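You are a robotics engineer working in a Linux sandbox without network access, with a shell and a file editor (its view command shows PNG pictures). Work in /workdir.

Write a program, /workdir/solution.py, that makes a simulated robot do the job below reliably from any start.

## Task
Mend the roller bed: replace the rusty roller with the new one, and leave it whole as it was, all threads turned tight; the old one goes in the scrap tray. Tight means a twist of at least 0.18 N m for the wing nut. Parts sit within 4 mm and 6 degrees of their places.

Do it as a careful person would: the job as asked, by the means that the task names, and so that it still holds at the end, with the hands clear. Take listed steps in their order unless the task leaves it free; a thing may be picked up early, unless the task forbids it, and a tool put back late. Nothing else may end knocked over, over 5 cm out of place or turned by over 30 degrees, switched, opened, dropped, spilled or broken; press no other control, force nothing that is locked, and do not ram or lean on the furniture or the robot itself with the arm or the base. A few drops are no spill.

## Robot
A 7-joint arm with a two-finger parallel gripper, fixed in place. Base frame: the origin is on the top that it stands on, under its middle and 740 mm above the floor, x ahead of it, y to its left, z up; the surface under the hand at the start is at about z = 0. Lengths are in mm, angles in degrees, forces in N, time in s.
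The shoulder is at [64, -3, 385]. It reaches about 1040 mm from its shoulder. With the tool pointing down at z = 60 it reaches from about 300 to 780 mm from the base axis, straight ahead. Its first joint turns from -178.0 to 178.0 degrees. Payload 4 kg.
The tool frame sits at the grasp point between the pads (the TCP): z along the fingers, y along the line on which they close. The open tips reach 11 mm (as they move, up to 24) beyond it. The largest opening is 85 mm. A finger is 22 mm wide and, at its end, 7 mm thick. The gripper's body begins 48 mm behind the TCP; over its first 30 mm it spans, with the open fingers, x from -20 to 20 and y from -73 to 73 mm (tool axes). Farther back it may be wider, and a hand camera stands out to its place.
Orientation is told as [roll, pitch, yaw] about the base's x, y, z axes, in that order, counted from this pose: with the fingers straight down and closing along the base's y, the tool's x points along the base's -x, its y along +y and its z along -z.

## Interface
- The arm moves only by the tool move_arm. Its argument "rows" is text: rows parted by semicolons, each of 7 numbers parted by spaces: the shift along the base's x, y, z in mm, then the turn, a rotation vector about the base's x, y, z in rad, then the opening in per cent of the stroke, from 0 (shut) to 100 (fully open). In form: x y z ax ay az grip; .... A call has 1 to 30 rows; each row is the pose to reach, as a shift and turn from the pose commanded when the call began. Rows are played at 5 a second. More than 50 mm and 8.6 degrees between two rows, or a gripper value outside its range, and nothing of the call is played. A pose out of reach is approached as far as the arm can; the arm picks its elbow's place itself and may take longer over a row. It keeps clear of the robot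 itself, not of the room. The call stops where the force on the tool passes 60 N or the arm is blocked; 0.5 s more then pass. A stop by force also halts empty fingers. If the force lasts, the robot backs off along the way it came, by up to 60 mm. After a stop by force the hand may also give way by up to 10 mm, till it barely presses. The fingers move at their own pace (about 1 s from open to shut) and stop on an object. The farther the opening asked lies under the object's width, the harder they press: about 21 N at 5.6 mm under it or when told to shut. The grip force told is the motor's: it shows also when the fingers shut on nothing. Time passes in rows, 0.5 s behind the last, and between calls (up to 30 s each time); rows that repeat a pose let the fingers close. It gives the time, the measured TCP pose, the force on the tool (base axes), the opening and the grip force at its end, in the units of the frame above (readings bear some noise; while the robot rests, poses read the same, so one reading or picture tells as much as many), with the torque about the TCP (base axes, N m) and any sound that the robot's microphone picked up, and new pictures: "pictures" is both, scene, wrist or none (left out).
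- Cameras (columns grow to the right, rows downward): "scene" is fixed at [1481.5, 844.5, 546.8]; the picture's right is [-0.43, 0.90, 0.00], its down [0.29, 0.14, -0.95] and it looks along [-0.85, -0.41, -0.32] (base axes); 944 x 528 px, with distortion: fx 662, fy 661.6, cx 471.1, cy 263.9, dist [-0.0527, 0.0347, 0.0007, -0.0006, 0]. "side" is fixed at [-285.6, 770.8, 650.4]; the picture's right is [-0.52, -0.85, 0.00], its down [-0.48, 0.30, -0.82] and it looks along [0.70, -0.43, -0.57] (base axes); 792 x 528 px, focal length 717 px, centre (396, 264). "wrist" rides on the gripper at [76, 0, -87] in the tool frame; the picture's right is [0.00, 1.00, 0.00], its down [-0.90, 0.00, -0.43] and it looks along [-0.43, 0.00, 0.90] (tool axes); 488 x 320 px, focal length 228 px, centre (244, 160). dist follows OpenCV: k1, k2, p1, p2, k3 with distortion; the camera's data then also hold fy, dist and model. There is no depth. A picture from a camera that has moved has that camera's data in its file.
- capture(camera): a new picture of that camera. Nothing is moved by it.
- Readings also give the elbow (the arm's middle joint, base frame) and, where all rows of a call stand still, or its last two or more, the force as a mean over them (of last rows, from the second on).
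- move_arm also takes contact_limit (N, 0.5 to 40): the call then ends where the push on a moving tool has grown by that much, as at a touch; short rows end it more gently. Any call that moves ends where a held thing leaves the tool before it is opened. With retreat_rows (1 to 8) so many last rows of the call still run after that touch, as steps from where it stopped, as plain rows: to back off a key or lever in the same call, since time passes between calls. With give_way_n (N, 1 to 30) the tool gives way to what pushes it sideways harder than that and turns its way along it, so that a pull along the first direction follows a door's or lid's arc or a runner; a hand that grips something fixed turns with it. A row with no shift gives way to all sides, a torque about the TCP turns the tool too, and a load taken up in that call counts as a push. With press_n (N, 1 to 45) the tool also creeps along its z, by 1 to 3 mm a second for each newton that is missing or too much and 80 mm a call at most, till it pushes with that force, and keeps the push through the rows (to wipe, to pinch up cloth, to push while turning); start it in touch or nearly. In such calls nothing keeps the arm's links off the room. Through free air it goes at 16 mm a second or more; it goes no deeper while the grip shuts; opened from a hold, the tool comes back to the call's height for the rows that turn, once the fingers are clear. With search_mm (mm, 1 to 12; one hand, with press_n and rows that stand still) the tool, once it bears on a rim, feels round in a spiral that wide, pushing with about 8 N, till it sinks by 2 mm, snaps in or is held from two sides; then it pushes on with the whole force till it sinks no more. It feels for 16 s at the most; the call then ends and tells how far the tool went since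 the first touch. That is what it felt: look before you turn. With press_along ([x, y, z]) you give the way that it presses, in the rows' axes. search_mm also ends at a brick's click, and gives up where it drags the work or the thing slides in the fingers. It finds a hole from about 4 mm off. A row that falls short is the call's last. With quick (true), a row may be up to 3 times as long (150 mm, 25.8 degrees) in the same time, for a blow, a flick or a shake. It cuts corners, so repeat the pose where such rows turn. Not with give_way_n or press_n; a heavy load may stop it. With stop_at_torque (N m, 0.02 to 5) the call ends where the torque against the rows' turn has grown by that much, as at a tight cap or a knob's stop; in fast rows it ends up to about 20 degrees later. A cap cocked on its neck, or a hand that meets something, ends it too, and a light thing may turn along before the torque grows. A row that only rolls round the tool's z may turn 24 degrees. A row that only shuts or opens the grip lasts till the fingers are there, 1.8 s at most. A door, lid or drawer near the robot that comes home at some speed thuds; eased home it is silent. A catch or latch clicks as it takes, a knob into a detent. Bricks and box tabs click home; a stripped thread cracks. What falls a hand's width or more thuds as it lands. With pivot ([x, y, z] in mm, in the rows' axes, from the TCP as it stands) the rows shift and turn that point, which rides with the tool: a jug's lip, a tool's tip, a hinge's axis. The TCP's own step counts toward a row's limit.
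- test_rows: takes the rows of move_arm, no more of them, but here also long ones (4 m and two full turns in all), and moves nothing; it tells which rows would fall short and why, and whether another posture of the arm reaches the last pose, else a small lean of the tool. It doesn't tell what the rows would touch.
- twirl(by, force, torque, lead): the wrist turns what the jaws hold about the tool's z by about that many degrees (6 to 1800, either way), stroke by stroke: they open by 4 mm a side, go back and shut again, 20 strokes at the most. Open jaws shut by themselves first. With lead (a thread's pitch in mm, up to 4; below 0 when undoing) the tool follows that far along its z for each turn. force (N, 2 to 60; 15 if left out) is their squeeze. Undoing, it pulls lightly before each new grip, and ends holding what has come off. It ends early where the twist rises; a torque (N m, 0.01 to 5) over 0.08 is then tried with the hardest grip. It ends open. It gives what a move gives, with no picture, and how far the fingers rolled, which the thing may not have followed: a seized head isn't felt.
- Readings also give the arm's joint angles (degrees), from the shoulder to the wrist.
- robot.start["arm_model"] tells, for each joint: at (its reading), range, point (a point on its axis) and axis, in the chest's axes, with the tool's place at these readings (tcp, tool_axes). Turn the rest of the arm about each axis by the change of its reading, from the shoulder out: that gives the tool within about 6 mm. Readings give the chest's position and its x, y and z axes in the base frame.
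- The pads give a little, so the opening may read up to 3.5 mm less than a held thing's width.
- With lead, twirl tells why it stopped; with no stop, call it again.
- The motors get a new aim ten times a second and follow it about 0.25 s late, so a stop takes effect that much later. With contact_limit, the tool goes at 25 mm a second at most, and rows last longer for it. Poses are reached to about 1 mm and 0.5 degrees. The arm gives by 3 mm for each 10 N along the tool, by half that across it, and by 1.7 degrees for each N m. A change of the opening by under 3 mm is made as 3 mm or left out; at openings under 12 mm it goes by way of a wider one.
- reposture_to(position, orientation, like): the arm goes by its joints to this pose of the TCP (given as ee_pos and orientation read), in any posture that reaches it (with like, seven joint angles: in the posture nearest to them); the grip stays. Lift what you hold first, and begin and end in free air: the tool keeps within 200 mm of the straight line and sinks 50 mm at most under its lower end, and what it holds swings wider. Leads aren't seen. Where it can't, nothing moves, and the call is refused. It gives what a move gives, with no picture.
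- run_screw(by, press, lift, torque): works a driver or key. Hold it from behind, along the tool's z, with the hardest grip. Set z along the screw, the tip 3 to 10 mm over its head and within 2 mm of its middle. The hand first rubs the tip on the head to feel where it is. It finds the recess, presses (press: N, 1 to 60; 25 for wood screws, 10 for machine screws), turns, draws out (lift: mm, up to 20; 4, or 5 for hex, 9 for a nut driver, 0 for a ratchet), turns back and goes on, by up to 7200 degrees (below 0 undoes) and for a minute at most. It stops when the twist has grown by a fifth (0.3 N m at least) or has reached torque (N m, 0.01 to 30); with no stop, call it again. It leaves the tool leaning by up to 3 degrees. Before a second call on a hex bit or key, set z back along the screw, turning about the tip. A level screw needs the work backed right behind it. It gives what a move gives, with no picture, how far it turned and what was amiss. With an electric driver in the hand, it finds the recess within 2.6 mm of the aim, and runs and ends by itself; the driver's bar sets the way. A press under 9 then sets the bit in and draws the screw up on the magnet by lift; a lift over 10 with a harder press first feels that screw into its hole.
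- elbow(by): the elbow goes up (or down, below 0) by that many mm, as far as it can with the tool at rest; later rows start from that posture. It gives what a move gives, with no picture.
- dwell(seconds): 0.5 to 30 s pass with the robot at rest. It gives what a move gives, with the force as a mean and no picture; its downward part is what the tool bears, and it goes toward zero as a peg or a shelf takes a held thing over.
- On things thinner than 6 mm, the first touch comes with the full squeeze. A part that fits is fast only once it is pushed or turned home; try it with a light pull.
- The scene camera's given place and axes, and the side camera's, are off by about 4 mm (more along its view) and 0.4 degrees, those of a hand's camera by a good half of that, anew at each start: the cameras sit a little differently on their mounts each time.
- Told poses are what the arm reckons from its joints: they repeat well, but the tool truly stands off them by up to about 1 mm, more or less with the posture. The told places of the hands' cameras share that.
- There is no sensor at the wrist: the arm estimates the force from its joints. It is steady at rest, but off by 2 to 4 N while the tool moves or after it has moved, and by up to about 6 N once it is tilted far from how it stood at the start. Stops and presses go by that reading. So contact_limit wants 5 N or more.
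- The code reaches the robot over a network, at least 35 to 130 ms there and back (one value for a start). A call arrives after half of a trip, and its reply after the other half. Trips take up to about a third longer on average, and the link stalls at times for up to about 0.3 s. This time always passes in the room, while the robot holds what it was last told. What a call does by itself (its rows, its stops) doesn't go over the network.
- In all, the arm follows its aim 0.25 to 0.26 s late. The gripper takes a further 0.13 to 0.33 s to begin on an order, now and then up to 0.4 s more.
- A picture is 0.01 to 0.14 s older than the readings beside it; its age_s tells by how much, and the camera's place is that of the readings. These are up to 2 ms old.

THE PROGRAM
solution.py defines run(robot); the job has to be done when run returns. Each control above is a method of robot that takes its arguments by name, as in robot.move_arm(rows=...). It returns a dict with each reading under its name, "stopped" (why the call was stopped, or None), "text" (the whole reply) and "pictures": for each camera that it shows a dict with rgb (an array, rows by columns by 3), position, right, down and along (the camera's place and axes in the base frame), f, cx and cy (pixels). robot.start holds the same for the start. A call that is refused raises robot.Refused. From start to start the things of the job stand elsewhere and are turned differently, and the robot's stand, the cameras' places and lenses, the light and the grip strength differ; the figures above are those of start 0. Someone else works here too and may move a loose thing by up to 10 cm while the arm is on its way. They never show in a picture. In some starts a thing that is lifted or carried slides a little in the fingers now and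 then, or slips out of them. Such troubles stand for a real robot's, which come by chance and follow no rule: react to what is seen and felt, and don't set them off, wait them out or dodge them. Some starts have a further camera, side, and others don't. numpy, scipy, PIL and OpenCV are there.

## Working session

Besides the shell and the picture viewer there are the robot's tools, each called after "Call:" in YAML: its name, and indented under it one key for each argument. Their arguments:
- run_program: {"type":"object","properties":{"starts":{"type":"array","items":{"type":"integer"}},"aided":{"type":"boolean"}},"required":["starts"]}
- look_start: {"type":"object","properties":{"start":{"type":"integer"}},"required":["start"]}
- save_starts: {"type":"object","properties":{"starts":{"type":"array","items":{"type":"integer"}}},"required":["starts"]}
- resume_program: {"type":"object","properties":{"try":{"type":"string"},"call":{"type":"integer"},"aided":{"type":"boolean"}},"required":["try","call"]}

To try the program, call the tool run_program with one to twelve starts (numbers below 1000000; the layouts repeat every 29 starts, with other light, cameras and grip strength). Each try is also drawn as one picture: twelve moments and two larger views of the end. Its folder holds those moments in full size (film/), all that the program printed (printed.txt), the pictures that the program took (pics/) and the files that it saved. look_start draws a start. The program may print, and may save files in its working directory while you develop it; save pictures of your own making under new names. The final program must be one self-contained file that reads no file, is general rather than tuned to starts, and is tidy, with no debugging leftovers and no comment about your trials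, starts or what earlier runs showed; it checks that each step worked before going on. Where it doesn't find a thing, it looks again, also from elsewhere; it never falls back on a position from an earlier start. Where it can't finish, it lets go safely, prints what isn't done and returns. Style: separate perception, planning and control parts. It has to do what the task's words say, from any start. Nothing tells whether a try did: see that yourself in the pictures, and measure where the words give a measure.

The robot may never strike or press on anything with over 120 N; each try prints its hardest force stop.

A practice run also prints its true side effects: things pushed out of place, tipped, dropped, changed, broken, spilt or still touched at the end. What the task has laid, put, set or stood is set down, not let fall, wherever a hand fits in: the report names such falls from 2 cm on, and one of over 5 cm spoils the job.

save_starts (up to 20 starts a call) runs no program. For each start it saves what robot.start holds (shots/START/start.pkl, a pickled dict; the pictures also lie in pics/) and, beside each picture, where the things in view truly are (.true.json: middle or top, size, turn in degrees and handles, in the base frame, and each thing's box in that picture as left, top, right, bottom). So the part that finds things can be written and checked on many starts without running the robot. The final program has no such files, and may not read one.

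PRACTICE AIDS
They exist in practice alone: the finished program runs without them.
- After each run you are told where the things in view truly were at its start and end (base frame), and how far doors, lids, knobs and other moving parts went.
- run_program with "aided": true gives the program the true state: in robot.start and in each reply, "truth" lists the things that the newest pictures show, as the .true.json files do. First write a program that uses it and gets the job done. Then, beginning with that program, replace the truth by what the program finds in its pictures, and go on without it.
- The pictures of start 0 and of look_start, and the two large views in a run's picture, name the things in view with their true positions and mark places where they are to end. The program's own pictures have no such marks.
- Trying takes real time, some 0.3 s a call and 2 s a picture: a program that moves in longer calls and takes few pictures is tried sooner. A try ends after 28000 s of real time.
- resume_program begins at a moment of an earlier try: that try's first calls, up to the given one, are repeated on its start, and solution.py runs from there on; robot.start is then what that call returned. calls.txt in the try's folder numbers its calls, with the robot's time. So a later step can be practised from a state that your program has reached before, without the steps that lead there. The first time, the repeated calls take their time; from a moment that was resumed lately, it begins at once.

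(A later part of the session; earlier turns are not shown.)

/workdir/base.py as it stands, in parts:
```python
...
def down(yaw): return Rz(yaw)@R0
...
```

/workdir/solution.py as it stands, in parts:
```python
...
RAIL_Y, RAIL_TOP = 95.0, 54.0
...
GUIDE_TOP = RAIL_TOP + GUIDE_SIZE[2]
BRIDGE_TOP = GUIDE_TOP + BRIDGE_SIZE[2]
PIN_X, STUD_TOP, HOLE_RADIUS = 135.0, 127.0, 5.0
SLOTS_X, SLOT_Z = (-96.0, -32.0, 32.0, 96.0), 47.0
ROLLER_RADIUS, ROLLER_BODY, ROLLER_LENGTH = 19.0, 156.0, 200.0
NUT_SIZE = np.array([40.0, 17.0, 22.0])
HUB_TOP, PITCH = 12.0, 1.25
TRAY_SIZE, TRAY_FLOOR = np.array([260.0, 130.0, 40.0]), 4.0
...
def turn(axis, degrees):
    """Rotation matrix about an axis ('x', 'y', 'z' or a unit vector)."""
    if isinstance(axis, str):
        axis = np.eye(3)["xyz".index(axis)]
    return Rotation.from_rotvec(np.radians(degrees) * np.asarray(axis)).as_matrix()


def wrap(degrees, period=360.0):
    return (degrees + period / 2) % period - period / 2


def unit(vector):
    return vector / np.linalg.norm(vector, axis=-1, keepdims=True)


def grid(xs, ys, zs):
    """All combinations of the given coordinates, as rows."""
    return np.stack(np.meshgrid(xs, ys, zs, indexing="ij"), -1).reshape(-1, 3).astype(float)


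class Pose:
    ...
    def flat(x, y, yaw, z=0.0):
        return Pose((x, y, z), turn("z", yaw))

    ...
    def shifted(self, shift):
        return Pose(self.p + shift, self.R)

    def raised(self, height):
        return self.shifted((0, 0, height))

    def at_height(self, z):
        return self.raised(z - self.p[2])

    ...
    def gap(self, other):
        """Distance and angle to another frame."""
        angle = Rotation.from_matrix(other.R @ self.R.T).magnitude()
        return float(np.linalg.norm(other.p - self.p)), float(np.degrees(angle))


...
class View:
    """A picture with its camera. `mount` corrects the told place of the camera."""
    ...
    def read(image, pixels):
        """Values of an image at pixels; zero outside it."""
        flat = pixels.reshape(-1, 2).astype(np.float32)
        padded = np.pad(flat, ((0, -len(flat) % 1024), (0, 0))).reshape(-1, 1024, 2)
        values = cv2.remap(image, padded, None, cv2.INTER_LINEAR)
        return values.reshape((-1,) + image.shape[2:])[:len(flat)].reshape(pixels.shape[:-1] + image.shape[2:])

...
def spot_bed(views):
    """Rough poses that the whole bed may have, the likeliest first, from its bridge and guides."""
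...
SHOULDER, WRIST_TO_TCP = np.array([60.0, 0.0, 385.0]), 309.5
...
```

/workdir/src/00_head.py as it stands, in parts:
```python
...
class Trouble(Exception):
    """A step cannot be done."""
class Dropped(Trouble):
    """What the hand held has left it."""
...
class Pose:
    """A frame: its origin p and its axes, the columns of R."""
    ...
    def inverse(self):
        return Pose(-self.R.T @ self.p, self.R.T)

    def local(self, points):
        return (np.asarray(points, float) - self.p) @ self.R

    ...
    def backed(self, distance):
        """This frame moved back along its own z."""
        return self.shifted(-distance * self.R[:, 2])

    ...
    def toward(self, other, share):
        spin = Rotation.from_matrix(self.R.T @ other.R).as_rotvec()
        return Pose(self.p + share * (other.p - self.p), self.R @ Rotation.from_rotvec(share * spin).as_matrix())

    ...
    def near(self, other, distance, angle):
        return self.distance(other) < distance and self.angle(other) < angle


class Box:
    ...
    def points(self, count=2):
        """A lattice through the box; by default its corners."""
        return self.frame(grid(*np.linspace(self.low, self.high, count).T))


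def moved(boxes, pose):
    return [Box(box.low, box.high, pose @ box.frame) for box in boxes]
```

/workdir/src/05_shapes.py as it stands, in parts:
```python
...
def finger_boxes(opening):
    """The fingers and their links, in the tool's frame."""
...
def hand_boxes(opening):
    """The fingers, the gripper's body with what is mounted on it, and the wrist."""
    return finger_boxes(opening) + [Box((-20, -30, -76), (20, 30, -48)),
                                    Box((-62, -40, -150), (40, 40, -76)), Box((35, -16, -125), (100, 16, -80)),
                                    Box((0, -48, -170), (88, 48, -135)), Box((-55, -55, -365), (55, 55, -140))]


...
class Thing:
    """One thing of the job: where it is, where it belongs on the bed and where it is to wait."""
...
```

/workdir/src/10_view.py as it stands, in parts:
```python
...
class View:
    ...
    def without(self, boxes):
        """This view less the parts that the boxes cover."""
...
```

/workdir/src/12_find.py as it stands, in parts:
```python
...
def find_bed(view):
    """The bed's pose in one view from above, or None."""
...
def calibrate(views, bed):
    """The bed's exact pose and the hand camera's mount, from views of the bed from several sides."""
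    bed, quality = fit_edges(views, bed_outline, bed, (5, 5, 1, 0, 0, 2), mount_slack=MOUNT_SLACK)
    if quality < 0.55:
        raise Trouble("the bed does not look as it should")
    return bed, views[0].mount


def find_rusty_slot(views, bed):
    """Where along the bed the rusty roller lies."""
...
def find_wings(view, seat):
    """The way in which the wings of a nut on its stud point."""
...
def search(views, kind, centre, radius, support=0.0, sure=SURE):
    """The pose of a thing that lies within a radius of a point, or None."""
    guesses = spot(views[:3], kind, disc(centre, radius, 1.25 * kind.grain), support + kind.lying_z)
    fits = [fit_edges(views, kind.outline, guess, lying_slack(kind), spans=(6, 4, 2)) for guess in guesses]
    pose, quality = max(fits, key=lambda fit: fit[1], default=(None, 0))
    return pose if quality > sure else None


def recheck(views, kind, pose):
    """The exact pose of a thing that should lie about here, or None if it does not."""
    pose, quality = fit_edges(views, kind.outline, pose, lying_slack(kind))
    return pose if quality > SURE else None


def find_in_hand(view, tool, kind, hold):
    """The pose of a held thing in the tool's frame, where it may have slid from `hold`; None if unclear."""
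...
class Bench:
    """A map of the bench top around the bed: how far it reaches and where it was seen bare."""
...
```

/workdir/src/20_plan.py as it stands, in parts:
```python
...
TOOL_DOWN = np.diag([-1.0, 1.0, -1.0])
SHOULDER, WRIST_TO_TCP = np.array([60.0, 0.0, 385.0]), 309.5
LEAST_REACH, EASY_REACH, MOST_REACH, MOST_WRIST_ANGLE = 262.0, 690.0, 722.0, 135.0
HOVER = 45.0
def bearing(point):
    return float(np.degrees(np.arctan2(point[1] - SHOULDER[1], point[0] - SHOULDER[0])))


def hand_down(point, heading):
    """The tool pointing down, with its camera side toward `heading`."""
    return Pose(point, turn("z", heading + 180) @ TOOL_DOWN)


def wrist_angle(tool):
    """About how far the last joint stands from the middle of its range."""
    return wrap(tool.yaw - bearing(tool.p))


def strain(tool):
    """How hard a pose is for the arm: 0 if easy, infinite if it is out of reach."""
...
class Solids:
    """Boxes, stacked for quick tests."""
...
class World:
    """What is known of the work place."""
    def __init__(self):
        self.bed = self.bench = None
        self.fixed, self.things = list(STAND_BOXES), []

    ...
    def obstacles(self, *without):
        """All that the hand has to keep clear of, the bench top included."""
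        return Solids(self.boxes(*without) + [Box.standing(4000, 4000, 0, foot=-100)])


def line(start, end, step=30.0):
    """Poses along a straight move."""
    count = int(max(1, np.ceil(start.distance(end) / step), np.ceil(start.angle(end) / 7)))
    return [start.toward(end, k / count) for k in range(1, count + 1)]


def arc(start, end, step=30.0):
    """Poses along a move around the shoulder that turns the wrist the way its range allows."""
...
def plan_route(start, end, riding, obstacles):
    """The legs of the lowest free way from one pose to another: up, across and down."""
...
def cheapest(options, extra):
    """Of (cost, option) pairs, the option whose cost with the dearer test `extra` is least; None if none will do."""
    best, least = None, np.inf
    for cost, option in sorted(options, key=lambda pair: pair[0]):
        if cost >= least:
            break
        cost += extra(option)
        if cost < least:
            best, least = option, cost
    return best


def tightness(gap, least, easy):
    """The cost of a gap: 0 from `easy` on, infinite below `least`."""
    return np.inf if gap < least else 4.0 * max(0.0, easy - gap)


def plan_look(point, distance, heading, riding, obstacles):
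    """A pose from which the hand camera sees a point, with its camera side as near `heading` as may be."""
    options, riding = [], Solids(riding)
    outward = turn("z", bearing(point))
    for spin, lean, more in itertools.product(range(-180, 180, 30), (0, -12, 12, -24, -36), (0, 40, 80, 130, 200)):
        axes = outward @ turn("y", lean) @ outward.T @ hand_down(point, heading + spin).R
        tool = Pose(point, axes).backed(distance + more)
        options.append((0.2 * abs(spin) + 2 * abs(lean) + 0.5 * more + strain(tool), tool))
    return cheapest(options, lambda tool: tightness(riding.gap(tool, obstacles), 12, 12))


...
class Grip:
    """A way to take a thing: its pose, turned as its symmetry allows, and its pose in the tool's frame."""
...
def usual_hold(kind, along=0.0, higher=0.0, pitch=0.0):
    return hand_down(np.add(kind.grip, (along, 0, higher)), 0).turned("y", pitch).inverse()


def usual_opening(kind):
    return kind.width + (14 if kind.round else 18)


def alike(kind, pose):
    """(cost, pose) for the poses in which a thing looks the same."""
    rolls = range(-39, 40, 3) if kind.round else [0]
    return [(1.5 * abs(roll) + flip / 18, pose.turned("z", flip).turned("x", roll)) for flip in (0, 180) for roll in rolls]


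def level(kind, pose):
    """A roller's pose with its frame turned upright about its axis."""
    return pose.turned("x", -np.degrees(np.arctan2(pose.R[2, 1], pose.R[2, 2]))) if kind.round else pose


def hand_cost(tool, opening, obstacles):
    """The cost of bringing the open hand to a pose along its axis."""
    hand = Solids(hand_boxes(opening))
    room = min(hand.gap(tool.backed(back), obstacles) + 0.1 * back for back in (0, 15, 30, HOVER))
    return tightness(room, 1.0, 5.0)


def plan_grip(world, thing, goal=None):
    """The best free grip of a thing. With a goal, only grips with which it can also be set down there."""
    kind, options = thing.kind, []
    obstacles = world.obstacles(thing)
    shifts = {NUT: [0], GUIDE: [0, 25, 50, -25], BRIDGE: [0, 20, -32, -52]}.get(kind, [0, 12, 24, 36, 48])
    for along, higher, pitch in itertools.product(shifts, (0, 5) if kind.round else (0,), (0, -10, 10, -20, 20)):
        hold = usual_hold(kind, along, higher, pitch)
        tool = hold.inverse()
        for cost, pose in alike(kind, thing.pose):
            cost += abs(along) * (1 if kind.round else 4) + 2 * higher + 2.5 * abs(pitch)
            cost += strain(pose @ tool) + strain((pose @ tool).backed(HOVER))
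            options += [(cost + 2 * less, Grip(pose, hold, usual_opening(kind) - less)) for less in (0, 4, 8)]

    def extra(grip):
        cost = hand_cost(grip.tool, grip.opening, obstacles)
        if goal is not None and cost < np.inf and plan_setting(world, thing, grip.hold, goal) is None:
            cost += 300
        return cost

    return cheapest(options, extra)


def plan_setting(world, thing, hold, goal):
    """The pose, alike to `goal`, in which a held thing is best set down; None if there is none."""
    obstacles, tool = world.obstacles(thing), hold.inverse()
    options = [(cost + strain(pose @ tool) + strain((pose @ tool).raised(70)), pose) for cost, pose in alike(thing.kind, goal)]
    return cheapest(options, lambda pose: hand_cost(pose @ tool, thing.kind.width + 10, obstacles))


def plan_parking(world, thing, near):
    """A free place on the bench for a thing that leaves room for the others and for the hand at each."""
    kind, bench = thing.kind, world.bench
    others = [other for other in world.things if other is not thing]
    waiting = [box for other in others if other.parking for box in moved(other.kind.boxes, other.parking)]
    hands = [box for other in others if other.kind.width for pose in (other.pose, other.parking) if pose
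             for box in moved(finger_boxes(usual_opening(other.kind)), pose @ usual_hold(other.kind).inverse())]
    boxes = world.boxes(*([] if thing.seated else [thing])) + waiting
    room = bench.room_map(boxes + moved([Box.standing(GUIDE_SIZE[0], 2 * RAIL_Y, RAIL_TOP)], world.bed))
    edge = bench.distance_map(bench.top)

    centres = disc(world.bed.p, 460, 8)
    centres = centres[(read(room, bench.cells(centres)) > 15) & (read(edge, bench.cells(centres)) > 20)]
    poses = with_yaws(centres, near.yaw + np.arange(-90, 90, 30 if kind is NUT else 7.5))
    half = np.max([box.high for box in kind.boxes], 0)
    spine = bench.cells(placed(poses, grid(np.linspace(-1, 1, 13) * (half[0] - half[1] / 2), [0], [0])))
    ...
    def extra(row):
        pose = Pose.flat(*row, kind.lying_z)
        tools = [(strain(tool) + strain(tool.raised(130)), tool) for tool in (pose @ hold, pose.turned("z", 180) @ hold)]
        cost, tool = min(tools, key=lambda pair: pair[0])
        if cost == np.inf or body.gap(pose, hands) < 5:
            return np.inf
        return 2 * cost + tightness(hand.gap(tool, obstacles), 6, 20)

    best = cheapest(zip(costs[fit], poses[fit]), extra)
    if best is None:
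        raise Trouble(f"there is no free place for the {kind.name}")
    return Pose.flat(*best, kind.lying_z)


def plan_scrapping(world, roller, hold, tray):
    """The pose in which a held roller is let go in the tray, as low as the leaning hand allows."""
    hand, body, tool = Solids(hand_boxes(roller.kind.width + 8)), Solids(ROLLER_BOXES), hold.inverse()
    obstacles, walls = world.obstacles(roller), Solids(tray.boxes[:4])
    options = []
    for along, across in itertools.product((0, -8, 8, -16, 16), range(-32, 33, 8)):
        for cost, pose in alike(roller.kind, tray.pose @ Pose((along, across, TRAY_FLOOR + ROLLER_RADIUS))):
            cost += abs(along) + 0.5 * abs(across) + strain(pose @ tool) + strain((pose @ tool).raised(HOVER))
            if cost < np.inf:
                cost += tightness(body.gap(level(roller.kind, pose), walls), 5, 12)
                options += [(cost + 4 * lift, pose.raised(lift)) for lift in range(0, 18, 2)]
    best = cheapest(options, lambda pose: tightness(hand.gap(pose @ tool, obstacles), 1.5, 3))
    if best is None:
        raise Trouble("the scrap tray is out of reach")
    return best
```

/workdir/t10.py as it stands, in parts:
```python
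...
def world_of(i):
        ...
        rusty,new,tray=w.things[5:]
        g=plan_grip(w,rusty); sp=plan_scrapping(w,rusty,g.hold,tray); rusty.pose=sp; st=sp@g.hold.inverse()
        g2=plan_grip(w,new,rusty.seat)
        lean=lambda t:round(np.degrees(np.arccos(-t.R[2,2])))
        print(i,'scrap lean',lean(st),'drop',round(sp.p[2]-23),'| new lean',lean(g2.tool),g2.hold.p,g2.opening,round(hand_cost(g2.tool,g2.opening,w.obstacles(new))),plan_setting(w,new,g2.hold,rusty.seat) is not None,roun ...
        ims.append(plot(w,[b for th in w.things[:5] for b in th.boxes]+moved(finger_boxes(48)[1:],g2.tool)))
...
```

```bash
cd /workdir && sed -i 's/np.arccos(-t.R\[2,2\])/np.arccos(min(1,-t.R[2,2]))/' t10.py && cat > t11.py <<'E'
from t10 import *
import lib
for i in range(29):
    w=world_of(i); rusty,new,tray=w.things[5:]
    d=tray.pose.local(SHOULDER)
    if np.hypot(*d[:2])>800: print(i,round(np.hypot(*d[:2])),d[:2],end='; ')
w=world_of(13); rusty,new,tray=w.things[5:]; w.things=[rusty,tray]
print()
for hold in (usual_hold(RUSTY_ROLLER),usual_hold(RUSTY_ROLLER,0,5),usual_hold(RUSTY_ROLLER,0,5,15),usual_hold(RUSTY_ROLLER,0,5,-15)):
  res=[]
  for al,ac,lift in itertools.product((0,-16,16),range(-32,33,8),(0,8,16)):
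    for c,p in alike(RUSTY_ROLLER,tray.pose@Pose((al,ac,23+lift))):
        t=p@hold.inverse(); r=np.linalg.norm(t((0,0,-309.5))-SHOULDER)
        if r<760 and abs(wrist_angle(t))<135 and Solids(hand_boxes(46)).gap(t,w.obstacles(rusty))>1.5: res.append((round(r),al,ac,lift,round(c/1.5)))
  print(sorted(res)[:4])
E
python3 t11.py
```

```text
1 829 [-538.  631.]; 9 875 [237. 842.]; 11 877 [-396.  783.]; 13 873 [580. 652.]; 14 851 [189. 830.]; 17 831 [ 56. 829.]; 20 845 [ 50. 844.]; 23 817 [-448.  684.]; 24 872 [-123.  863.]; 26 834 [-376.  745.]; 27 816 [-523.  627.]; 
[(736, 16, -16, 16, 39), (741, 16, -24, 16, 39), (742, 16, -16, 16, 46), (743, 16, -16, 16, 36)]
[(733, 16, -16, 16, 39), (737, 16, 16, 16, 30), (738, 16, -24, 16, 39), (738, 16, 0, 16, 33)]
[(686, 16, -16, 16, 46), (691, 16, -24, 16, 46), (693, 16, -16, 16, 43), (697, 0, -16, 16, 46)]
[(680, 16, -16, 16, 39), (686, 16, -24, 16, 39), (688, 16, -16, 16, 36), (691, 0, -16, 16, 39)]
```

```bash
cd /workdir && grep -ho "stop stopped.*" runs/*/printed.txt | sed 's/row [0-9]*/row N/' | sort | uniq -c | sort -rn | head -8 | cut -c1-420; grep -rh "left\b" runs/*/printed.txt | head -3 | cut -c1-400
```

```text
     12 stop stopped in row N: the force on the tool changed by as much as was asked; the commanded pose now lies on the row's line, as far along as the tool got
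      1 stop stopped in row N: the torque grew by the amount asked; the commanded pose is now the measured one
```

```bash
cd /workdir && python3 - <<'E'
s=open('/workdir/src/20_plan.py').read()
s=s.replace('''    """Of (cost, option) pairs, the option whose cost with the dearer test `extra` is least; None if none will do."""''','''    """Of (cost, option) pairs, the one whose cost with the dearer test `extra` is least; (inf, None) if none will do."""''')
s=s.replace('''            best, least = option, cost
    return best
''','''            best, least = option, cost
    return least, best
''')
s=s.replace("    return cheapest(options, lambda tool: tightness(riding.gap(tool, obstacles), 12, 12))","    return cheapest(options, lambda tool: tightness(riding.gap(tool, obstacles), 12, 12))[1]")
i=s.index('def plan_grip'); j=s.index('def plan_setting')
s=s[:i]+'''def plan_grip(world, thing, onward):
    """The best free grip of a thing, or None. `onward(hold)` is the cost of what is to follow."""
    kind, obstacles, options, later = thing.kind, world.obstacles(thing), [], {}
    shifts = [0] if thing.seated else {NUT: [0], GUIDE: [0, 25, -25, 50], BRIDGE: [0, 20, -32, -52]}.get(kind, range(0, 49, 12))
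    for along, higher, pitch in itertools.product(shifts, (0, 5) if kind.round else (0,), (0, -10, 10, -20, 20)):
        hold = usual_hold(kind, along, higher, pitch)
        tool = hold.inverse()
        for cost, pose in alike(kind, thing.pose):
            cost += abs(along) * (1 if kind.round else 4) + 2 * higher + 2.5 * abs(pitch)
            cost += strain(pose @ tool) + strain((pose @ tool).backed(HOVER))
            options += [(cost + 2 * less, Grip(pose, hold, usual_opening(kind) - less)) for less in (0, 4, 8)]

    def extra(grip):
        cost = hand_cost(grip.tool, grip.opening, obstacles)
        if cost < np.inf and grip.hold not in later:
            later[grip.hold] = min(300.0, onward(grip.hold))
        return cost + later.get(grip.hold, 0.0)

    return cheapest(options, extra)[1]


'''+s[j:]
s=s.replace('''"""The pose, alike to `goal`, in which a held thing is best set down; None if there is none."""''','''"""The cost and the pose, alike to `goal`, in which a held thing is best set down."""''')
s=s.replace("    best = cheapest(zip(costs[fit], poses[fit]), extra)","    _, best = cheapest(zip(costs[fit], poses[fit]), extra)")
s=s.replace('''"""The pose in which a held roller is let go in the tray, as low as the leaning hand allows."""''','''"""The cost and the pose in which a held roller is let go in the tray, as low as the leaning hand allows."""''')
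s=s.replace('''    best = cheapest(options, lambda pose: tightness(hand.gap(pose @ tool, obstacles), 1.5, 3))
    if best is None:
        raise Trouble("the scrap tray is out of reach")
    return best
''','''    return cheapest(options, lambda pose: tightness(hand.gap(pose @ tool, obstacles), 1.5, 3))
''')
s=s.replace("LEAST_REACH, EASY_REACH, MOST_REACH, MOST_WRIST_ANGLE = 262.0, 690.0,","LEAST_REACH, EASY_REACH, MOST_REACH, MOST_WRIST_ANGLE = 262.0, 700.0,")
open('/workdir/src/20_plan.py','w').write(s)
s=open('/workdir/t10.py').read()
s=s.replace("g=plan_grip(w,rusty); sp=plan_scrapping(w,rusty,g.hold,tray)","g=plan_grip(w,rusty,lambda h:plan_scrapping(w,rusty,h,tray)[0]); sp=plan_scrapping(w,rusty,g.hold,tray)[1]")
s=s.replace("plan_grip(w,new,rusty.seat)","plan_grip(w,new,lambda h:plan_setting(w,new,h,rusty.seat)[0])").replace("rusty.seat) is not None","rusty.seat)[0]").replace("'scrap lean',","'scrap lean',lean(g.tool),")
open('/workdir/t10.py','w').write(s)
E
cat > src/30_control.py <<'E'


# ======================================================================================
# Control
# ======================================================================================

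def tool_pose(reading):
    R = Rotation.from_euler("xyz", reading["orientation"], degrees=True).as_matrix()
    return Pose(reading["ee_pos"], R @ TOOL_DOWN)


class Arm:
    """Moves the tool to poses in the base frame. `pose` is where it is, `aim` where it was told to be."""

    STROKE, MOST_ROWS = 85.0, 30
    STILL = (np.zeros(3), np.zeros(3))

    def __init__(self, robot):
        self.robot, self.mount = robot, np.zeros(6)
        self.note(robot.start)
        self.aim, self.samples = self.pose, 1
        self.opening = min(self.width, self.STROKE)

    def note(self, reading):
        self.reading, self.pose = reading, tool_pose(reading)
        self.width, self.twist = reading["gripper_width"], reading["wrist_torque"][2]

    def play(self, steps, **options):
        """One call; steps are (shift, rotation vector) from the aim. True if the last one was reached."""
        grip = float(np.clip(100 * self.opening / self.STROKE, 0, 100))
        rows = ";".join(" ".join(f"{v:.4f}" for v in (*shift, *spin, grip)) for shift, spin in steps)
        self.note(self.robot.move_arm(rows=rows, **options))
        shift, spin = steps[-1]
        goal = Pose(self.aim.p + shift, Rotation.from_rotvec(spin).as_matrix() @ self.aim.R)
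        stopped = self.reading["stopped"]
        if not stopped and goal.near(self.pose, 10, 5):
            self.aim = goal
            return True
        if "row's line" in (stopped or "") and np.any(shift):
            self.aim = self.aim.toward(goal, np.dot(self.pose.p - self.aim.p, shift) / np.dot(shift, shift))
        else:
            self.aim, self.samples = self.pose, 1
        return False

    def settle(self):
        """After a move through free air: let the measured pose correct what is known of the aim."""
        self.samples = min(self.samples + 1, 6)
        self.aim = self.aim.toward(self.pose, 1 / self.samples)

    def follow(self, poses, **options):
        """Pass through closely spaced poses. True if the last one was reached."""
        poses = list(poses)
        while poses:
            steps = []
            while poses and len(steps) < self.MOST_ROWS and (not steps or self.aim.angle(poses[0]) < 170):
                pose = poses.pop(0)
                steps.append((pose.p - self.aim.p, Rotation.from_matrix(pose.R @ self.aim.R.T).as_rotvec()))
            if not self.play(steps, **options):
                return False
        return True

    def move(self, target):
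        return self.follow(line(self.aim, target))

    def feel(self, target, force):
        """Move straight and slowly, stopping at a push of this force. True if the target was reached."""
        return self.follow(line(self.aim, target), contact_limit=force)

    def roll(self, degrees, rise=0.0, step=20.0, **options):
        """Turn the upright tool about its axis, anticlockwise from above. True if it got all the way."""
        count = int(np.ceil(abs(degrees) / step))
        return self.play([(np.array([0, 0, rise * t]), np.array([0, 0, np.radians(degrees * t)]))
                          for t in np.arange(1, count + 1) / count], **options)

    def set_opening(self, opening):
        """Drive the fingers to an opening and wait till they rest; returns their width."""
        self.opening = opening
        for _ in range(3):
            before = self.width
            self.play([self.STILL])
            if abs(self.width - opening) < 3.5 or abs(self.width - before) < 0.3 or (opening == 0 and self.gripping):
                break
        return self.width

    @property
    def gripping(self):
        return self.reading["grip_force"] > 12

    def look(self):
        """What the hand camera sees past the fingers."""
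        self.play([self.STILL], pictures="wrist")
        return View(self.reading["pictures"]["wrist"], self.mount).without(moved(finger_boxes(self.width), self.pose))

    def fixed_views(self):
        """New pictures of the cameras in the room."""
        return [View(self.robot.capture(camera=name)["pictures"][name]) for name in self.robot.start["pictures"] if name != "wrist"]
E
cat > src/40_hand.py <<'E'


# ======================================================================================
# Skills: looking, taking and putting
# ======================================================================================

class Worker:
    """Handles things with the arm, checks each step and keeps the world up to date."""

    OVERVIEW_Z = 370.0
    TOUCH, PUSH = 8.0, 12.0
    NUDGES = [(0, 0, 0), (0, 0, 0), (0.9, 0, 0), (-0.9, 0, 0), (0, 0.9, 0), (0, -0.9, 0), (0, 0, 0.5), (0, 0, -0.5),
              (1.8, 0, 0), (-1.8, 0, 0), (0, 1.8, 0), (0, -1.8, 0)]

    def __init__(self, arm, world):
        self.arm, self.world = arm, world
        self.held = self.hold = None

    # ---- moving and looking ----

    def riding(self):
        return hand_boxes(self.arm.width) + (moved(self.held.kind.boxes, self.hold) if self.held else [])

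    def check_hold(self):
        """Raise Dropped if the fingers have lost what they held."""
        if self.held and self.arm.width < self.held.kind.width - 5:
            thing, self.held = self.held, None
            below = level(thing.kind, self.arm.pose @ self.hold)
            thing.pose = Pose.flat(*below.p[:2], below.yaw, thing.kind.lying_z)
            raise Dropped(f"the {thing.kind.name} slipped out of the fingers")

    def travel(self, target):
        for leg in plan_route(self.arm.aim, target, self.riding(), self.world.obstacles(self.held)):
            arrived = self.arm.follow(leg)
            self.check_hold()
            if not arrived:
                raise Trouble(f"the hand did not get through ({self.arm.reading['stopped']})")
            self.arm.settle()

    def feel(self, target, force):
        arrived = self.arm.feel(target, force)
        self.check_hold()
        return arrived

    def look_for(self, thing):
        """A view in which all else that is known is left out."""
        boxes = self.world.boxes(thing, self.held) + (moved(self.held.kind.boxes, self.arm.pose @ self.hold) if self.held else [])
        view = self.arm.look()
        self.check_hold()
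        beside = [box for box in boxes if box.points()[:, 2].max() > thing.pose.p[2] + 8]
        return view.without(beside)

    def look_from(self, point, distance, heading, thing):
        tool = plan_look(point, distance, heading, self.riding(), self.world.obstacles(self.held))
        if tool is None:
            return None
        self.travel(tool)
        return self.look_for(thing)

    def locate(self, thing):
        """Find a thing that is not where it was: from above that place, from higher up, then from all around."""
        last = thing.pose
        looks = [(last.p, 190, 170), (last.p, 330, 300)]
        looks += [(self.world.bed(offset), 300, 240) for offset in grid((-260, 0, 260), (-130, 190), [0])]
        for point, distance, radius in looks:
            view = self.look_from(point, distance, self.arm.aim.yaw, thing)
            found = view and search([view], thing.kind, point, radius)
            if not found:
                continue
            thing.pose = found.turned("z", 180) if abs(wrap(found.yaw - last.yaw)) > 90 else found
            second = self.look_from(found.p, 130, self.arm.aim.yaw + 60, thing)
            found = recheck([view, second], thing.kind, thing.pose) if second else thing.pose
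            if found:
                thing.pose = found
                return
            thing.pose = last
        raise Trouble(f"the {thing.kind.name} is nowhere to be seen")

    def inspect(self):
        """See how the held thing lies in the fingers now. False if that is not clear."""
        view = self.arm.look()
        self.check_hold()
        hold = find_in_hand(view, self.arm.pose, self.held.kind, self.hold)
        if hold:
            self.hold = hold
        return hold is not None

    # ---- taking ----

    def still_there(self, thing, grip, distance):
        """Look at a thing that is about to be taken, and correct the grip if it lies nearly as expected."""
        if thing.seated:
            return True
        seen = recheck([self.look_for(thing)], thing.kind, grip.pose)
        if seen is None or not seen.near(grip.pose, distance, 15 if thing.kind is NUT else 4):
            return False
        grip.pose, thing.pose = seen, level(thing.kind, seen)
        return True

    def take(self, thing, onward):
        """Grip a thing and lift it clear. `onward(hold)` is the cost of what is to follow."""
        for _ in range(5):
            grip = plan_grip(self.world, thing, onward)
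            if grip is None:
                raise Trouble(f"the hand cannot get at the {thing.kind.name}")
            self.arm.set_opening(grip.opening)
            self.travel(grip.tool.backed(HOVER))
            if self.still_there(thing, grip, 7):
                self.arm.move(grip.tool.backed(HOVER - 10))
                self.arm.feel(grip.tool, self.PUSH)
                if self.arm.pose.distance(grip.tool) < 3.5 and self.still_there(thing, grip, 4):
                    if abs(self.arm.set_opening(0) - thing.kind.width) < 3:
                        self.held, self.hold = thing, self.arm.pose.inverse() @ grip.pose
                        self.lift()
                        return
                    self.arm.set_opening(grip.opening)
                self.arm.move(grip.tool.backed(HOVER))
            if not thing.seated:
                self.locate(thing)
        raise Trouble(f"the {thing.kind.name} could not be gripped")

    @staticmethod
    def entry_height(thing):
        """How far over its seat a part is free of the bed."""
        return 35.0 if thing.kind.round else STUD_TOP + 6 - thing.seat.p[2]

    def lift(self):
        thing, start = self.held, self.arm.aim
        height = self.entry_height(thing) if thing.seated else HOVER
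        thing.pose = copy.copy(thing.pose)
        for x, y, _ in self.NUDGES:
            if self.feel(start.shifted((x, y, height)), 25):
                return
            self.arm.move(self.arm.aim.raised(-2))
        raise Trouble(f"the {thing.kind.name} is stuck")

    # ---- putting ----

    def let_go(self, spare=10.0):
        """Open the fingers a little and draw the hand back."""
        thing, self.held = self.held, None
        thing.pose = level(thing.kind, self.arm.pose @ self.hold)
        self.arm.set_opening(thing.kind.width + spare)
        self.arm.move(self.arm.aim.backed(HOVER))

    def hover_over(self, goal, height):
        """Bring the held thing over a goal; returns the pose, alike to the goal, that it is to take, or None."""
        _, pose = plan_setting(self.world, self.held, self.hold, goal)
        if pose:
            self.travel((pose @ self.hold.inverse()).raised(height))
        return pose

    def park(self):
        """Set the held thing down on a free place of the bench."""
        thing = self.held
        self.inspect()
        for _ in range(4):
            thing.parking = thing.parking or plan_parking(self.world, thing, thing.pose)
            pose = self.hover_over(thing.parking, HOVER)
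            if pose:
                self.inspect()
                tool = pose @ self.hold.inverse()
                self.arm.move(tool.raised(HOVER - 5))
                for _ in range(3):
                    if self.feel(tool.raised(-4), self.TOUCH) or self.arm.pose.p[2] < tool.p[2] + 1.5:
                        break
                self.inspect()
                if (self.arm.pose @ self.hold).p[2] < pose.p[2] + 5:
                    self.let_go()
                    thing.pose = Pose.flat(*thing.pose.p[:2], thing.pose.yaw, thing.kind.lying_z)
                    return
                self.arm.move(tool.raised(HOVER))
            self.world.blocked += moved(thing.kind.boxes, thing.parking)
            thing.parking = None
        raise Trouble(f"the {thing.kind.name} could not be set down")

    def insert(self, goal, height):
        """Lower the held part from this height into a goal on the bed. True once it is there."""
        pose = self.inspect() and self.hover_over(goal, height)
        if not pose:
            return False
        above = height
        for x, y, yaw in self.NUDGES:
            if not self.inspect():
                break
            tool = (pose @ Pose.flat(x, y, yaw)) @ self.hold.inverse()
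            self.feel(tool.raised(above), 25)
            self.feel(tool.raised(-4), self.PUSH)
            self.inspect()
            above = (self.arm.pose @ self.hold).p[2] - pose.p[2]
            if above < 2.5:
                return True
            above += 4
            self.feel(self.arm.aim.raised(4), 25)
        self.feel((pose @ self.hold.inverse()).raised(height), 25)
        return False

    def sits_well(self, thing):
        """Whether a part is seen to lie in its seat."""
        pose, quality = fit_edges([self.arm.look()], thing.kind.outline, thing.pose, (4, 4, 4, 0, 2, 2))
        seat = thing.seat.turned("z", 180) if abs(wrap(pose.yaw - thing.seat.yaw)) > 90 else thing.seat
        return quality > 0.55 and level(thing.kind, pose).near(seat, 5 if thing.kind.round else 3.5, 3)
E
cat > src/45_nuts.py <<'E'


# ======================================================================================
# Skills: the wing nuts
# ======================================================================================

class NutTurner:
    """Turns a wing nut on its stud in half turns of the wrist, gripping the hub along the wings."""

    SWING, OPENING = 90.0, 50.0
    THREAD_ANGLE = 360 * (THREAD_TOP - BRIDGE_TOP) / PITCH
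    AIMED_TWIST, LEAST_TWIST = 0.6, 0.35

    def __init__(self, worker, nut):
        self.worker, self.arm, self.nut = worker, worker.arm, nut

    def tool_at(self, angle, foot):
        """The tool at a wrist angle, on the nut with its foot at this height."""
        stud = self.nut.seat.p
        return hand_down((stud[0], stud[1], max(foot, stud[2]) + NUT.grip[2]), bearing(stud) + angle)

    def grip(self):
        if not 13 < self.arm.set_opening(0) < NUT_SIZE[0] + 3:
            raise Dropped("the wing nut is not between the fingers")

    def regrip(self, angle, foot):
        """Let go, turn the wrist back to an angle and take the nut again."""
        self.worker.held = None
        self.arm.set_opening(self.OPENING)
        if self.arm.roll(angle - wrist_angle(self.arm.aim)):
            self.arm.settle()
        self.arm.move(self.tool_at(angle, foot))
        self.grip()

    def rises(self):
        """Whether the nut follows a light pull; if it does not, the hand goes back down."""
        aim, before = self.arm.aim, self.arm.pose.p[2]
        self.arm.move(aim.raised(3))
        if self.arm.pose.p[2] - before > 1.2:
            return True
        self.arm.move(aim)
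        return False

    def undo(self):
        """Turn the nut off its thread and lift it off the stud."""
        arm, worker, foot = self.arm, self.worker, self.nut.seat.p[2]
        arm.set_opening(self.OPENING)
        worker.travel(self.tool_at(0, foot).raised(HOVER))
        wings = find_wings(arm.look(), self.nut.seat)
        angle = wrap(wings - bearing(self.nut.seat.p) + 10, 180) - 10
        worker.travel(self.tool_at(angle, foot).raised(HOVER))
        arm.feel(self.tool_at(angle, foot), worker.PUSH)
        if arm.pose.distance(self.tool_at(angle, foot)) > 3.5:
            raise Trouble("the fingers do not get down to the wing nut")
        self.grip()
        turned = 0.0
        while turned < 2 * self.THREAD_ANGLE:
            stroke = self.SWING - angle
            if not arm.roll(stroke, PITCH * stroke / 360, step=20 if turned else 10, stop_at_torque=2.0):
                raise Trouble("the wing nut is seized")
            turned, angle = turned + stroke, -self.SWING
            foot = min(foot + PITCH * stroke / 360, THREAD_TOP)
            if turned > 0.7 * self.THREAD_ANGLE and self.rises() and self.lift_off(foot):
                return
            self.regrip(angle, foot)
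        raise Trouble("the wing nut does not come off")

    def lift_off(self, foot):
        worker, aim = self.worker, self.arm.aim
        worker.held, worker.hold = self.nut, usual_hold(NUT)
        self.nut.pose = self.nut.seat.at_height(foot)
        if worker.feel(aim.at_height(STUD_TOP + 12 + NUT.grip[2]), worker.PUSH):
            return True
        self.arm.move(aim.raised(-3))
        return False

    def put_on(self):
        """Set the held nut on its stud and turn it till the thread has caught. False if it is still in the hand."""
        arm, worker = self.arm, self.worker
        goal = self.tool_at(self.SWING, THREAD_TOP) @ worker.hold
        if not worker.insert(Pose.flat(*self.nut.seat.p[:2], goal.yaw, THREAD_TOP), STUD_TOP + 8 - THREAD_TOP):
            return False
        for attempt in range(3):
            if attempt:
                self.regrip(self.SWING, THREAD_TOP)
                arm.move(arm.aim.raised(-1.2))
                worker.held, worker.hold = self.nut, usual_hold(NUT)
            stud, start = (arm.aim @ worker.hold).p, arm.aim
            stroke = wrist_angle(start) + self.SWING
            arm.follow([Pose(stud + turn("z", -a) @ (start.p - stud) - (0, 0, PITCH * a / 360), turn("z", -a) @ start.R)
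                        for a in np.linspace(0, stroke, 25)[1:]], stop_at_torque=0.6)
            worker.check_hold()
            if not self.rises():
                worker.held, self.nut.pose = None, self.nut.seat
                return True
            arm.move(arm.aim.raised(-3))
        worker.feel(arm.aim.raised(20), 25)
        return False

    def tighten(self):
        """Turn a nut that has caught down the thread till it is tight."""
        arm, turned = self.arm, 90.0
        while turned < 2 * self.THREAD_ANGLE:
            self.regrip(self.SWING, THREAD_TOP - PITCH * turned / 360)
            step = 20 if turned < 0.8 * self.THREAD_ANGLE else 8
            arm.roll(-2 * self.SWING, -PITCH / 2, step, stop_at_torque=0.45)
            while arm.twist < self.AIMED_TWIST and wrist_angle(arm.aim) > 5 - self.SWING:
                arm.roll(-5, stop_at_torque=0.5)
            turned += self.SWING - wrist_angle(arm.aim)
            if arm.twist >= self.AIMED_TWIST:
                held_against = arm.twist
                arm.set_opening(self.OPENING)
                if held_against - arm.twist > self.LEAST_TWIST:
                    arm.move(arm.aim.raised(HOVER))
                    if turned < 0.7 * self.THREAD_ANGLE:
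                        raise Trouble("the wing nut jams before it is down")
                    return
        raise Trouble("the wing nut does not get tight")
E
cat > src/50_job.py <<'E'


# ======================================================================================
# The job
# ======================================================================================

class Job:
    def __init__(self, robot):
        self.arm, self.world = Arm(robot), World()
        self.worker = Worker(self.arm, self.world)
        self.nuts, self.guides = [], []
        self.bridge = self.rusty = self.new = self.tray = None

    # ---- taking stock ----

    def overview(self, point, angle):
        """A view from high over a point, or None if the arm cannot get there."""
        arm = self.arm
        outward = unit((point - SHOULDER) * (1, 1, 0))
        radius = np.clip(np.linalg.norm((point - SHOULDER)[:2]), 330, 630)
        tool = hand_down(SHOULDER + radius * outward, bearing(point) + angle).at_height(Worker.OVERVIEW_Z)
        if not (arm.move(arm.aim.at_height(Worker.OVERVIEW_Z)) and arm.follow(arc(arm.aim, tool, 45))):
            return None
        arm.settle()
        return arm.look()

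    def first_sight_of_bed(self):
        arm = self.arm
        views = [View(picture) for picture in arm.robot.start["pictures"].values()]
        for _ in range(2):
            places = [pose.p for pose in spot_bed(views)[:3]]
            places += [SHOULDER + turn("z", swing) @ (arm.aim.p - SHOULDER) for swing in (0, -25, 25)]
            for place in places:
                view = self.overview(place, 0)
                bed = view and find_bed(view)
                if bed:
                    return bed
            views = arm.fixed_views()
        raise Trouble("the roller bed is nowhere to be seen")

    def find_around_bed(self, views, kind, needed):
        """A thing that stands around the bed; if it is needed and not in the views, look from other places."""
        bed, known = self.world.bed, self.world.boxes()
        pose = search([view.without(known) for view in views], kind, bed.p, 560 if kind is TRAY else 460)
        for offset in grid((-250, 250), (-100, 150), [0]) if needed else ():
            view = None if pose else self.overview(bed(offset), 0)
            pose = pose or (view and search([view.without(known)], kind, bed(offset), 330))
        if needed and not pose:
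            raise Trouble(f"the {kind.name} is nowhere to be seen")
        return pose and Thing(kind, pose)

    def survey(self):
        """Find the bed and all around it, and plan where the parts that come off will wait."""
        arm, world = self.arm, self.world
        arm.set_opening(Arm.STROKE)
        bed = self.first_sight_of_bed()
        views = [view for view in (self.overview(bed.p, angle) for angle in (-95, 0, 95)) if view]
        bed, arm.mount = calibrate(views, bed)
        self.take_stock(views, bed)
        for nut, angle in zip(self.nuts, (70, -70)):
            self.worker.travel(hand_down(nut.pose.p + (0, 0, 60), bearing(nut.pose.p) + angle))
            views.append(arm.look())
        bed, arm.mount = calibrate(views, bed)
        self.take_stock(views, bed)
        world.bench = Bench(views, bed)
        for thing in self.guides + [self.bridge] + self.nuts:
            thing.parking = plan_parking(world, thing, thing.pose)

    def take_stock(self, views, bed):
        def part(kind, x, y, yaw, z):
            seat = bed @ Pose.flat(x, y, yaw, z)
            return Thing(kind, seat, seat)

        world, slot = self.world, find_rusty_slot(views, bed)
        self.nuts = [part(NUT, 0, y, 0, BRIDGE_TOP) for y in (-RAIL_Y, RAIL_Y)]
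        self.guides = [part(GUIDE, 0, y, 0, RAIL_TOP) for y in (-RAIL_Y, RAIL_Y)]
        self.bridge, self.rusty = part(BRIDGE, 0, 0, 90, GUIDE_TOP), part(RUSTY_ROLLER, slot, 0, 90, SLOT_Z)
        world.bed, world.things = bed, self.nuts + self.guides + [self.bridge, self.rusty]
        world.fixed = STAND_BOXES + moved(FRAME_BOXES, bed)
        world.fixed += [box for x in SLOTS_X if x != slot for box in part(NEW_ROLLER, x, 0, 90, SLOT_Z).boxes]
        found = {}
        for kind in (LEAFLET, TRAY, NEW_ROLLER, REST):
            found[kind] = self.find_around_bed(views, kind, needed=kind in (TRAY, NEW_ROLLER))
            world.things += [found[kind]] if found[kind] else []
        self.tray, self.new = found[TRAY], found[NEW_ROLLER]
        self.new.seat = self.rusty.seat
        if not found[REST] and self.new.pose.p[2] > ROLLER_RADIUS + 4:
            world.things.append(Thing(REST, self.new.pose.at_height(0)))

    # ---- the steps ----

    def persist(self, thing, step):
        """Do a step till it has worked, finding the thing again whenever it slips out of the fingers."""
        for _ in range(6):
            try:
                if step(thing):
                    return
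            except Dropped:
                self.arm.set_opening(usual_opening(thing.kind))
                self.arm.move(self.arm.aim.backed(HOVER))
                self.worker.locate(thing)
        raise Trouble(f"too many tries with the {thing.kind.name}")

    def setting_cost(self, thing, goal):
        return lambda hold: plan_setting(self.world, thing, hold, goal)[0]

    def remove(self, thing):
        if thing.kind is NUT and thing.seated:
            NutTurner(self.worker, thing).undo()
        elif thing.pose.near(thing.parking, 1e9, 1e9) and not thing.seated and thing.pose.p[2] < 5:
            return True
        else:
            self.worker.take(thing, self.setting_cost(thing, thing.parking))
        self.worker.park()
        return True

    def scrap(self, roller):
        worker, world, tray = self.worker, self.world, self.tray
        if self.in_tray(roller.pose):
            return True
        worker.take(roller, lambda hold: plan_scrapping(world, roller, hold, tray)[0])
        for _ in range(4):
            worker.inspect()
            _, pose = plan_scrapping(world, roller, worker.hold, tray)
            if pose is None:
                raise Trouble("the scrap tray is out of reach")
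            worker.travel((pose @ worker.hold.inverse()).raised(HOVER))
            seen = recheck([worker.look_for(tray)], TRAY, tray.pose)
            if seen and seen.near(tray.pose, 4, 2):
                worker.inspect()
                tool = pose @ worker.hold.inverse()
                worker.feel(tool, worker.TOUCH)
                if self.arm.pose.p[2] > tool.p[2] + 2:
                    worker.feel(tool, worker.TOUCH)
                if self.arm.pose.p[2] < tool.p[2] + 4:
                    worker.let_go(spare=8)
                    return self.in_tray(roller.pose)
                self.arm.move(tool.raised(HOVER))
            if seen:
                tray.pose = seen
            else:
                worker.locate(tray)
        raise Trouble("the rusty roller could not be laid in the tray")

    def in_tray(self, pose):
        return bool(np.all(np.abs(self.tray.pose.local(pose.p)) < np.multiply(TRAY_SIZE, (0.5, 0.5, 1.2))))

    def fit(self, thing):
        worker = self.worker
        worker.take(thing, self.setting_cost(thing, thing.seat))
        if not worker.insert(thing.seat, worker.entry_height(thing)):
            worker.park()
            return False
        worker.let_go()
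        if worker.sits_well(thing):
            thing.pose, thing.parking = thing.seat, None
        return thing.seated

    def fasten(self, nut):
        turner = NutTurner(self.worker, nut)
        self.worker.take(nut, lambda hold: 0.0)
        if not turner.put_on():
            self.worker.park()
            return False
        turner.tighten()
        nut.parking = None
        return True

    def steps(self):
        """What is to be done, in order: (in words, thing, step)."""
        return ([("take off a wing nut", nut, self.remove) for nut in self.nuts]
                + [("take off the bridge", self.bridge, self.remove)]
                + [("take off a side guide", guide, self.remove) for guide in self.guides]
                + [("lay the rusty roller in the scrap tray", self.rusty, self.scrap),
                   ("fit the new roller", self.new, self.fit)]
                + [("put back a side guide", guide, self.fit) for guide in self.guides]
                + [("put back the bridge", self.bridge, self.fit)]
                + [("turn a wing nut on and tight", nut, self.fasten) for nut in self.nuts])

    def withdraw(self):
        """Set down what is held, open the fingers and take the hand up and clear."""
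        arm, worker = self.arm, self.worker
        if worker.held:
            try:
                worker.park()
            except Trouble:
                arm.feel(arm.aim.at_height(NUT.grip[2]), worker.TOUCH)
        arm.set_opening(min(arm.width + 15, Arm.STROKE))
        arm.feel(arm.aim.backed(HOVER), 25)
        arm.move(arm.aim.at_height(max(arm.aim.p[2], 300)))

    def run(self):
        to_do = [("find the things and mend the bed",)]
        try:
            self.survey()
            to_do = self.steps()
            while to_do:
                self.persist(*to_do[0][1:])
                to_do.pop(0)
        except (Trouble, self.arm.robot.Refused) as trouble:
            print(f"Stopped: {trouble}. Not done: " + "; ".join(step[0] for step in to_do) + ".")
        else:
            print("The roller bed is mended.")
        self.withdraw()


def run(robot):
    Job(robot).run()
E
python3 - <<'E'
s=open('/workdir/src/20_plan.py').read()
s=s.replace("self.fixed, self.things = list(STAND_BOXES), []","self.fixed, self.things, self.blocked = list(STAND_BOXES), [], []")
s=s.replace("[thing])) + waiting","[thing])) + waiting + world.blocked")
open('/workdir/src/20_plan.py','w').write(s)
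E
cat > dev.py <<'E'


# ---- development logging ----
import time as _time, pickle as _pickle, traceback as _tb
np.set_printoptions(precision=1, suppress=True, linewidth=220)
_L = open('log.txt', 'w'); _S = dict(depth=0, n=0, job=None, looks=[], ev=[])
def _log(*a): print('  ' * _S['depth'] + ' '.join(str(x) for x in a), file=_L, flush=True)
def _p(p):
    if p is None or p is False: return str(p)
    return '%s%s' % (p.p, Rotation.from_matrix(p.R).as_euler('xyz', degrees=True))
def _h(h): return 'None' if h is None else '%s%s' % (h.p, Rotation.from_matrix(TOOL_DOWN.T @ turn('z', 180) @ h.R).as_rotvec(degrees=True))
_note = Arm.note
def _note2(self, r):
    _note(self, r); _S['n'] += 1
    if _S['n'] > 1 and (r['stopped'] or r.get('sounds') or r.get('sound')):
        _log('#%d t%.0f' % (_S['n'] - 1, r['t']), self.pose.p, 'F', r['force'], 'Tz', self.twist, 'w', self.width, (r['stopped'] or '')[:110], r.get('sounds') or r.get('sound') or '')
Arm.note = _note2
_look = Arm.look
def _look2(self):
    v = _look(self); w = _S['job'].worker
    _S['looks'].append(dict(n=_S['n'] - 1, pic={k: x for k, x in self.reading['pictures']['wrist'].items() if k != 'rgb'}, mount=self.mount, tool=(self.pose.p, self.pose.R), width=self.width,
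        truth=self.reading.get('truth'), held=w.held and w.held.kind.name, hold=w.held and (w.hold.p, w.hold.R)))
    return v
Arm.look = _look2
def _true(kind, pose):
    T = _S['job'].arm.reading.get('truth') or []
    name = {'bridge': 'gauge bridge'}.get(kind.name, kind.name)
    T = [t for t in T if t['name'] == name]
    if not T or pose is None: return ''
    c = pose((0, 0, 0 if kind.round else kind.boxes[0].high[2] / 2))
    t = min(T, key=lambda t: np.linalg.norm(c - t['centre']))
    return 'ERR %s yaw %.1f tilt %s' % (c - t['centre'], wrap(pose.yaw - t['yaw'] - (0 if kind in (NUT, GUIDE) else 90), 180), t['tilt'])
def _wrap(cls, name, show=None):
    f = getattr(cls, name)
    def g(self, *a, **k):
        th = [x for x in a if isinstance(x, Thing)]
        _log('>', name, th[0].kind.name if th else '', '#%d' % (_S['n'] - 1)); _S['depth'] += 1
        if name in ('locate',): _S['ev'].append('locate %s #%d' % (th[0].kind.name, _S['n'] - 1))
        try:
            r = f(self, *a, **k)
            if show: _log('=', show(self, r, *a))
            return r
        except Exception as e:
            _log('!', repr(e)); raise
        finally: _S['depth'] -= 1
    setattr(cls, name, g)
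def _after(cls, name, show):
    f = getattr(cls, name)
    def g(self, *a, **k):
        r = f(self, *a, **k); _log(name, '#%d' % (_S['n'] - 1), show(self, r, *a)); return r
    setattr(cls, name, g)
_fit = fit_edges
def fit_edges(*a, **k):
    r = _fit(*a, **k); _S['q'] = r[1]; return r
_after(Worker, 'inspect', lambda s, r: '%s q%.2f %s %s' % (r, _S['q'], _h(s.hold), _true(s.held.kind, s.arm.pose @ s.hold)))
_after(Worker, 'still_there', lambda s, r, t, g, d: '%s q%.2f %s %s' % (r, _S['q'], _p(g.pose), _true(t.kind, g.pose)))
_after(Worker, 'sits_well', lambda s, r, t: '%s q%.2f %s' % (r, _S['q'], _true(t.kind, t.seat)))
_after(NutTurner, 'rises', lambda s, r: '%s %s' % (r, s.arm.pose.p))
_after(NutTurner, 'grip', lambda s, r: '%s w%s' % (s.arm.pose.p - s.nut.seat.p, s.arm.width))
for _n in ('take', 'park', 'let_go', 'lift'): _wrap(Worker, _n)
_wrap(Worker, 'insert', lambda s, r, *a: r)
_wrap(Worker, 'locate', lambda s, r, t: '%s %s' % (_p(t.pose), _true(t.kind, t.pose)))
for _n in ('undo', 'put_on', 'tighten'): _wrap(NutTurner, _n, lambda s, r: r)
for _n in ('remove', 'scrap', 'fit', 'fasten'): _wrap(Job, _n, lambda s, r, t: r)
_wrap(Job, 'survey', lambda s, r: '%s mount %s\n' % (_p(s.world.bed), s.arm.mount) + '\n'.join('    %s %s -> %s' % (t.kind.name, _p(t.pose), _p(t.parking)) for t in s.world.things))
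_ch = Worker.check_hold
def _ch2(self):
    try: _ch(self)
    except Dropped as e:
        _S['ev'].append('DROP %s #%d z%.0f' % (str(e)[4:16], _S['n'] - 1, self.arm.pose.p[2])); raise
Worker.check_hold = _ch2
def run(robot):
    _S['job'] = Job(robot)
    try: _S['job'].run()
    except Exception: print(_tb.format_exc()[-700:])
    print('; '.join(_S['ev']), 'calls', _S['n'], 't', _S['job'].arm.reading['t'])
    _pickle.dump(_S['looks'], open('looks.pkl', 'wb'))
E
cat > build.sh <<'E'
#!/bin/bash
cd /workdir; if [ "$1" = dev ]; then cat src/*.py dev.py > solution.py; else cat src/*.py > solution.py; fi
python3 -m pyflakes solution.py 2>/dev/null; python3 -c "import ast;ast.parse(open('solution.py').read())"; wc -l solution.py
E
chmod +x build.sh; ./build.sh dev; python3 t10.py | cut -c1-110 | awk 'NR==2||NR==10||NR==12||NR==14||NR==15||NR==25||/FAIL/'
```

```text
1648 solution.py
1 scrap lean 20 23 drop 0 | new lean 0 [-4.  0. 10.] 52 0 0.0 0.4 2.4
9 scrap lean 0 39 drop 8 | new lean 0 [-4.  0. 10.] 52 7 0.0 0.5 5.2
11 scrap lean 10 34 drop 6 | new lean 3 [-4.  0. 10.] 52 0 0.0 0.6 4.9
13 scrap lean 20 31 drop 4 | new lean 18 [-28.   0.  15.] 52 5 0.9075616385434842 0.7 4.8
14 scrap lean 0 30 drop 4 | new lean 12 [-28.   0.  15.] 52 0 0.0 0.6 4.8
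24 scrap lean 0 33 drop 6 | new lean 3 [-16.   0.  15.] 44 13 0.0 0.6 5.7
```

Call:
run_program:
  starts: [0]
  aided: true

```text
start 0: the program ran to its end; ended at 500 s after 285 calls; force stops 0; side effects: none; picture: runs/015_start0/film.png
truly, at the start (base frame, mm): roller middle [546.0, 380.0, 47.0], turned 180.0 degrees; roller middle [482.0, 380.0, 47.0], turned 180.0 degrees; new roller middle [683.0, 360.0, 27.0], turned 180.0 degrees; roller middle [354.0, 380.0, 47.0], turned 180.0 degrees; side guide middle [450.0, 475.0, 68.0], turned -180.0 degrees; side guide middle [450.0, 285.0, 68.0], turned -180.0 degrees; gauge bridge middle [450.0, 380.0, 97.0], turned -180.0 degrees; wing nut middle [450.0, 475.0, 123.0], turned -180.0 degrees; wing nut middle [450.0, 285.0, 123.0], turned -180.0 degrees; rusty roller middle [418.0, 380.0, 47.0], turned 180.0 degrees; bed scrap top [128.0, 301.0, 4.0], turned -178.0 degrees; scrap tray middle [128.0, 301.0, 20.0], turned -178.0 degrees; leaflet middle [530.0, 53.0, 133.0], turned -178.0 degrees
truly, at the end (base frame, mm): roller middle [546.0, 380.0, 47.0], turned 180.0 degrees; roller middle [482.0, 380.0, 47.0], turned 180.0 degrees; new roller middle [683.0, 360.0, 27.0], turned 180.0 degrees; roller middle [354.0, 380.0, 47.0], turned 180.0 degrees; side guide middle [253.0, 359.0, 14.0], turned -98.0 degrees; side guide middle [414.0, 192.0, 14.0], turned -180.0 degrees; gauge bridge middle [711.0, 208.0, 15.0], turned 98.0 degrees; wing nut middle [121.0, 504.0, 11.0], turned 176.0 degrees; wing nut middle [196.0, 504.0, 11.0], turned 154.0 degrees; rusty roller middle [6.0, 392.0, 19.0], turned -180.0 degrees; bed scrap top [128.0, 301.0, 4.0], turned -178.0 degrees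; scrap tray middle [128.0, 301.0, 20.0], turned -178.0 degrees
Stopped: the scrap tray is nowhere to be seen. Not done: lay the rusty roller in the scrap tray; fit the new roller; put back a side guide; put back a side guide; put back the bridge; turn a wing nut on and tight; turn a wing nut on and tight.
locate scrap tray #253 calls 286 t 499.5
```

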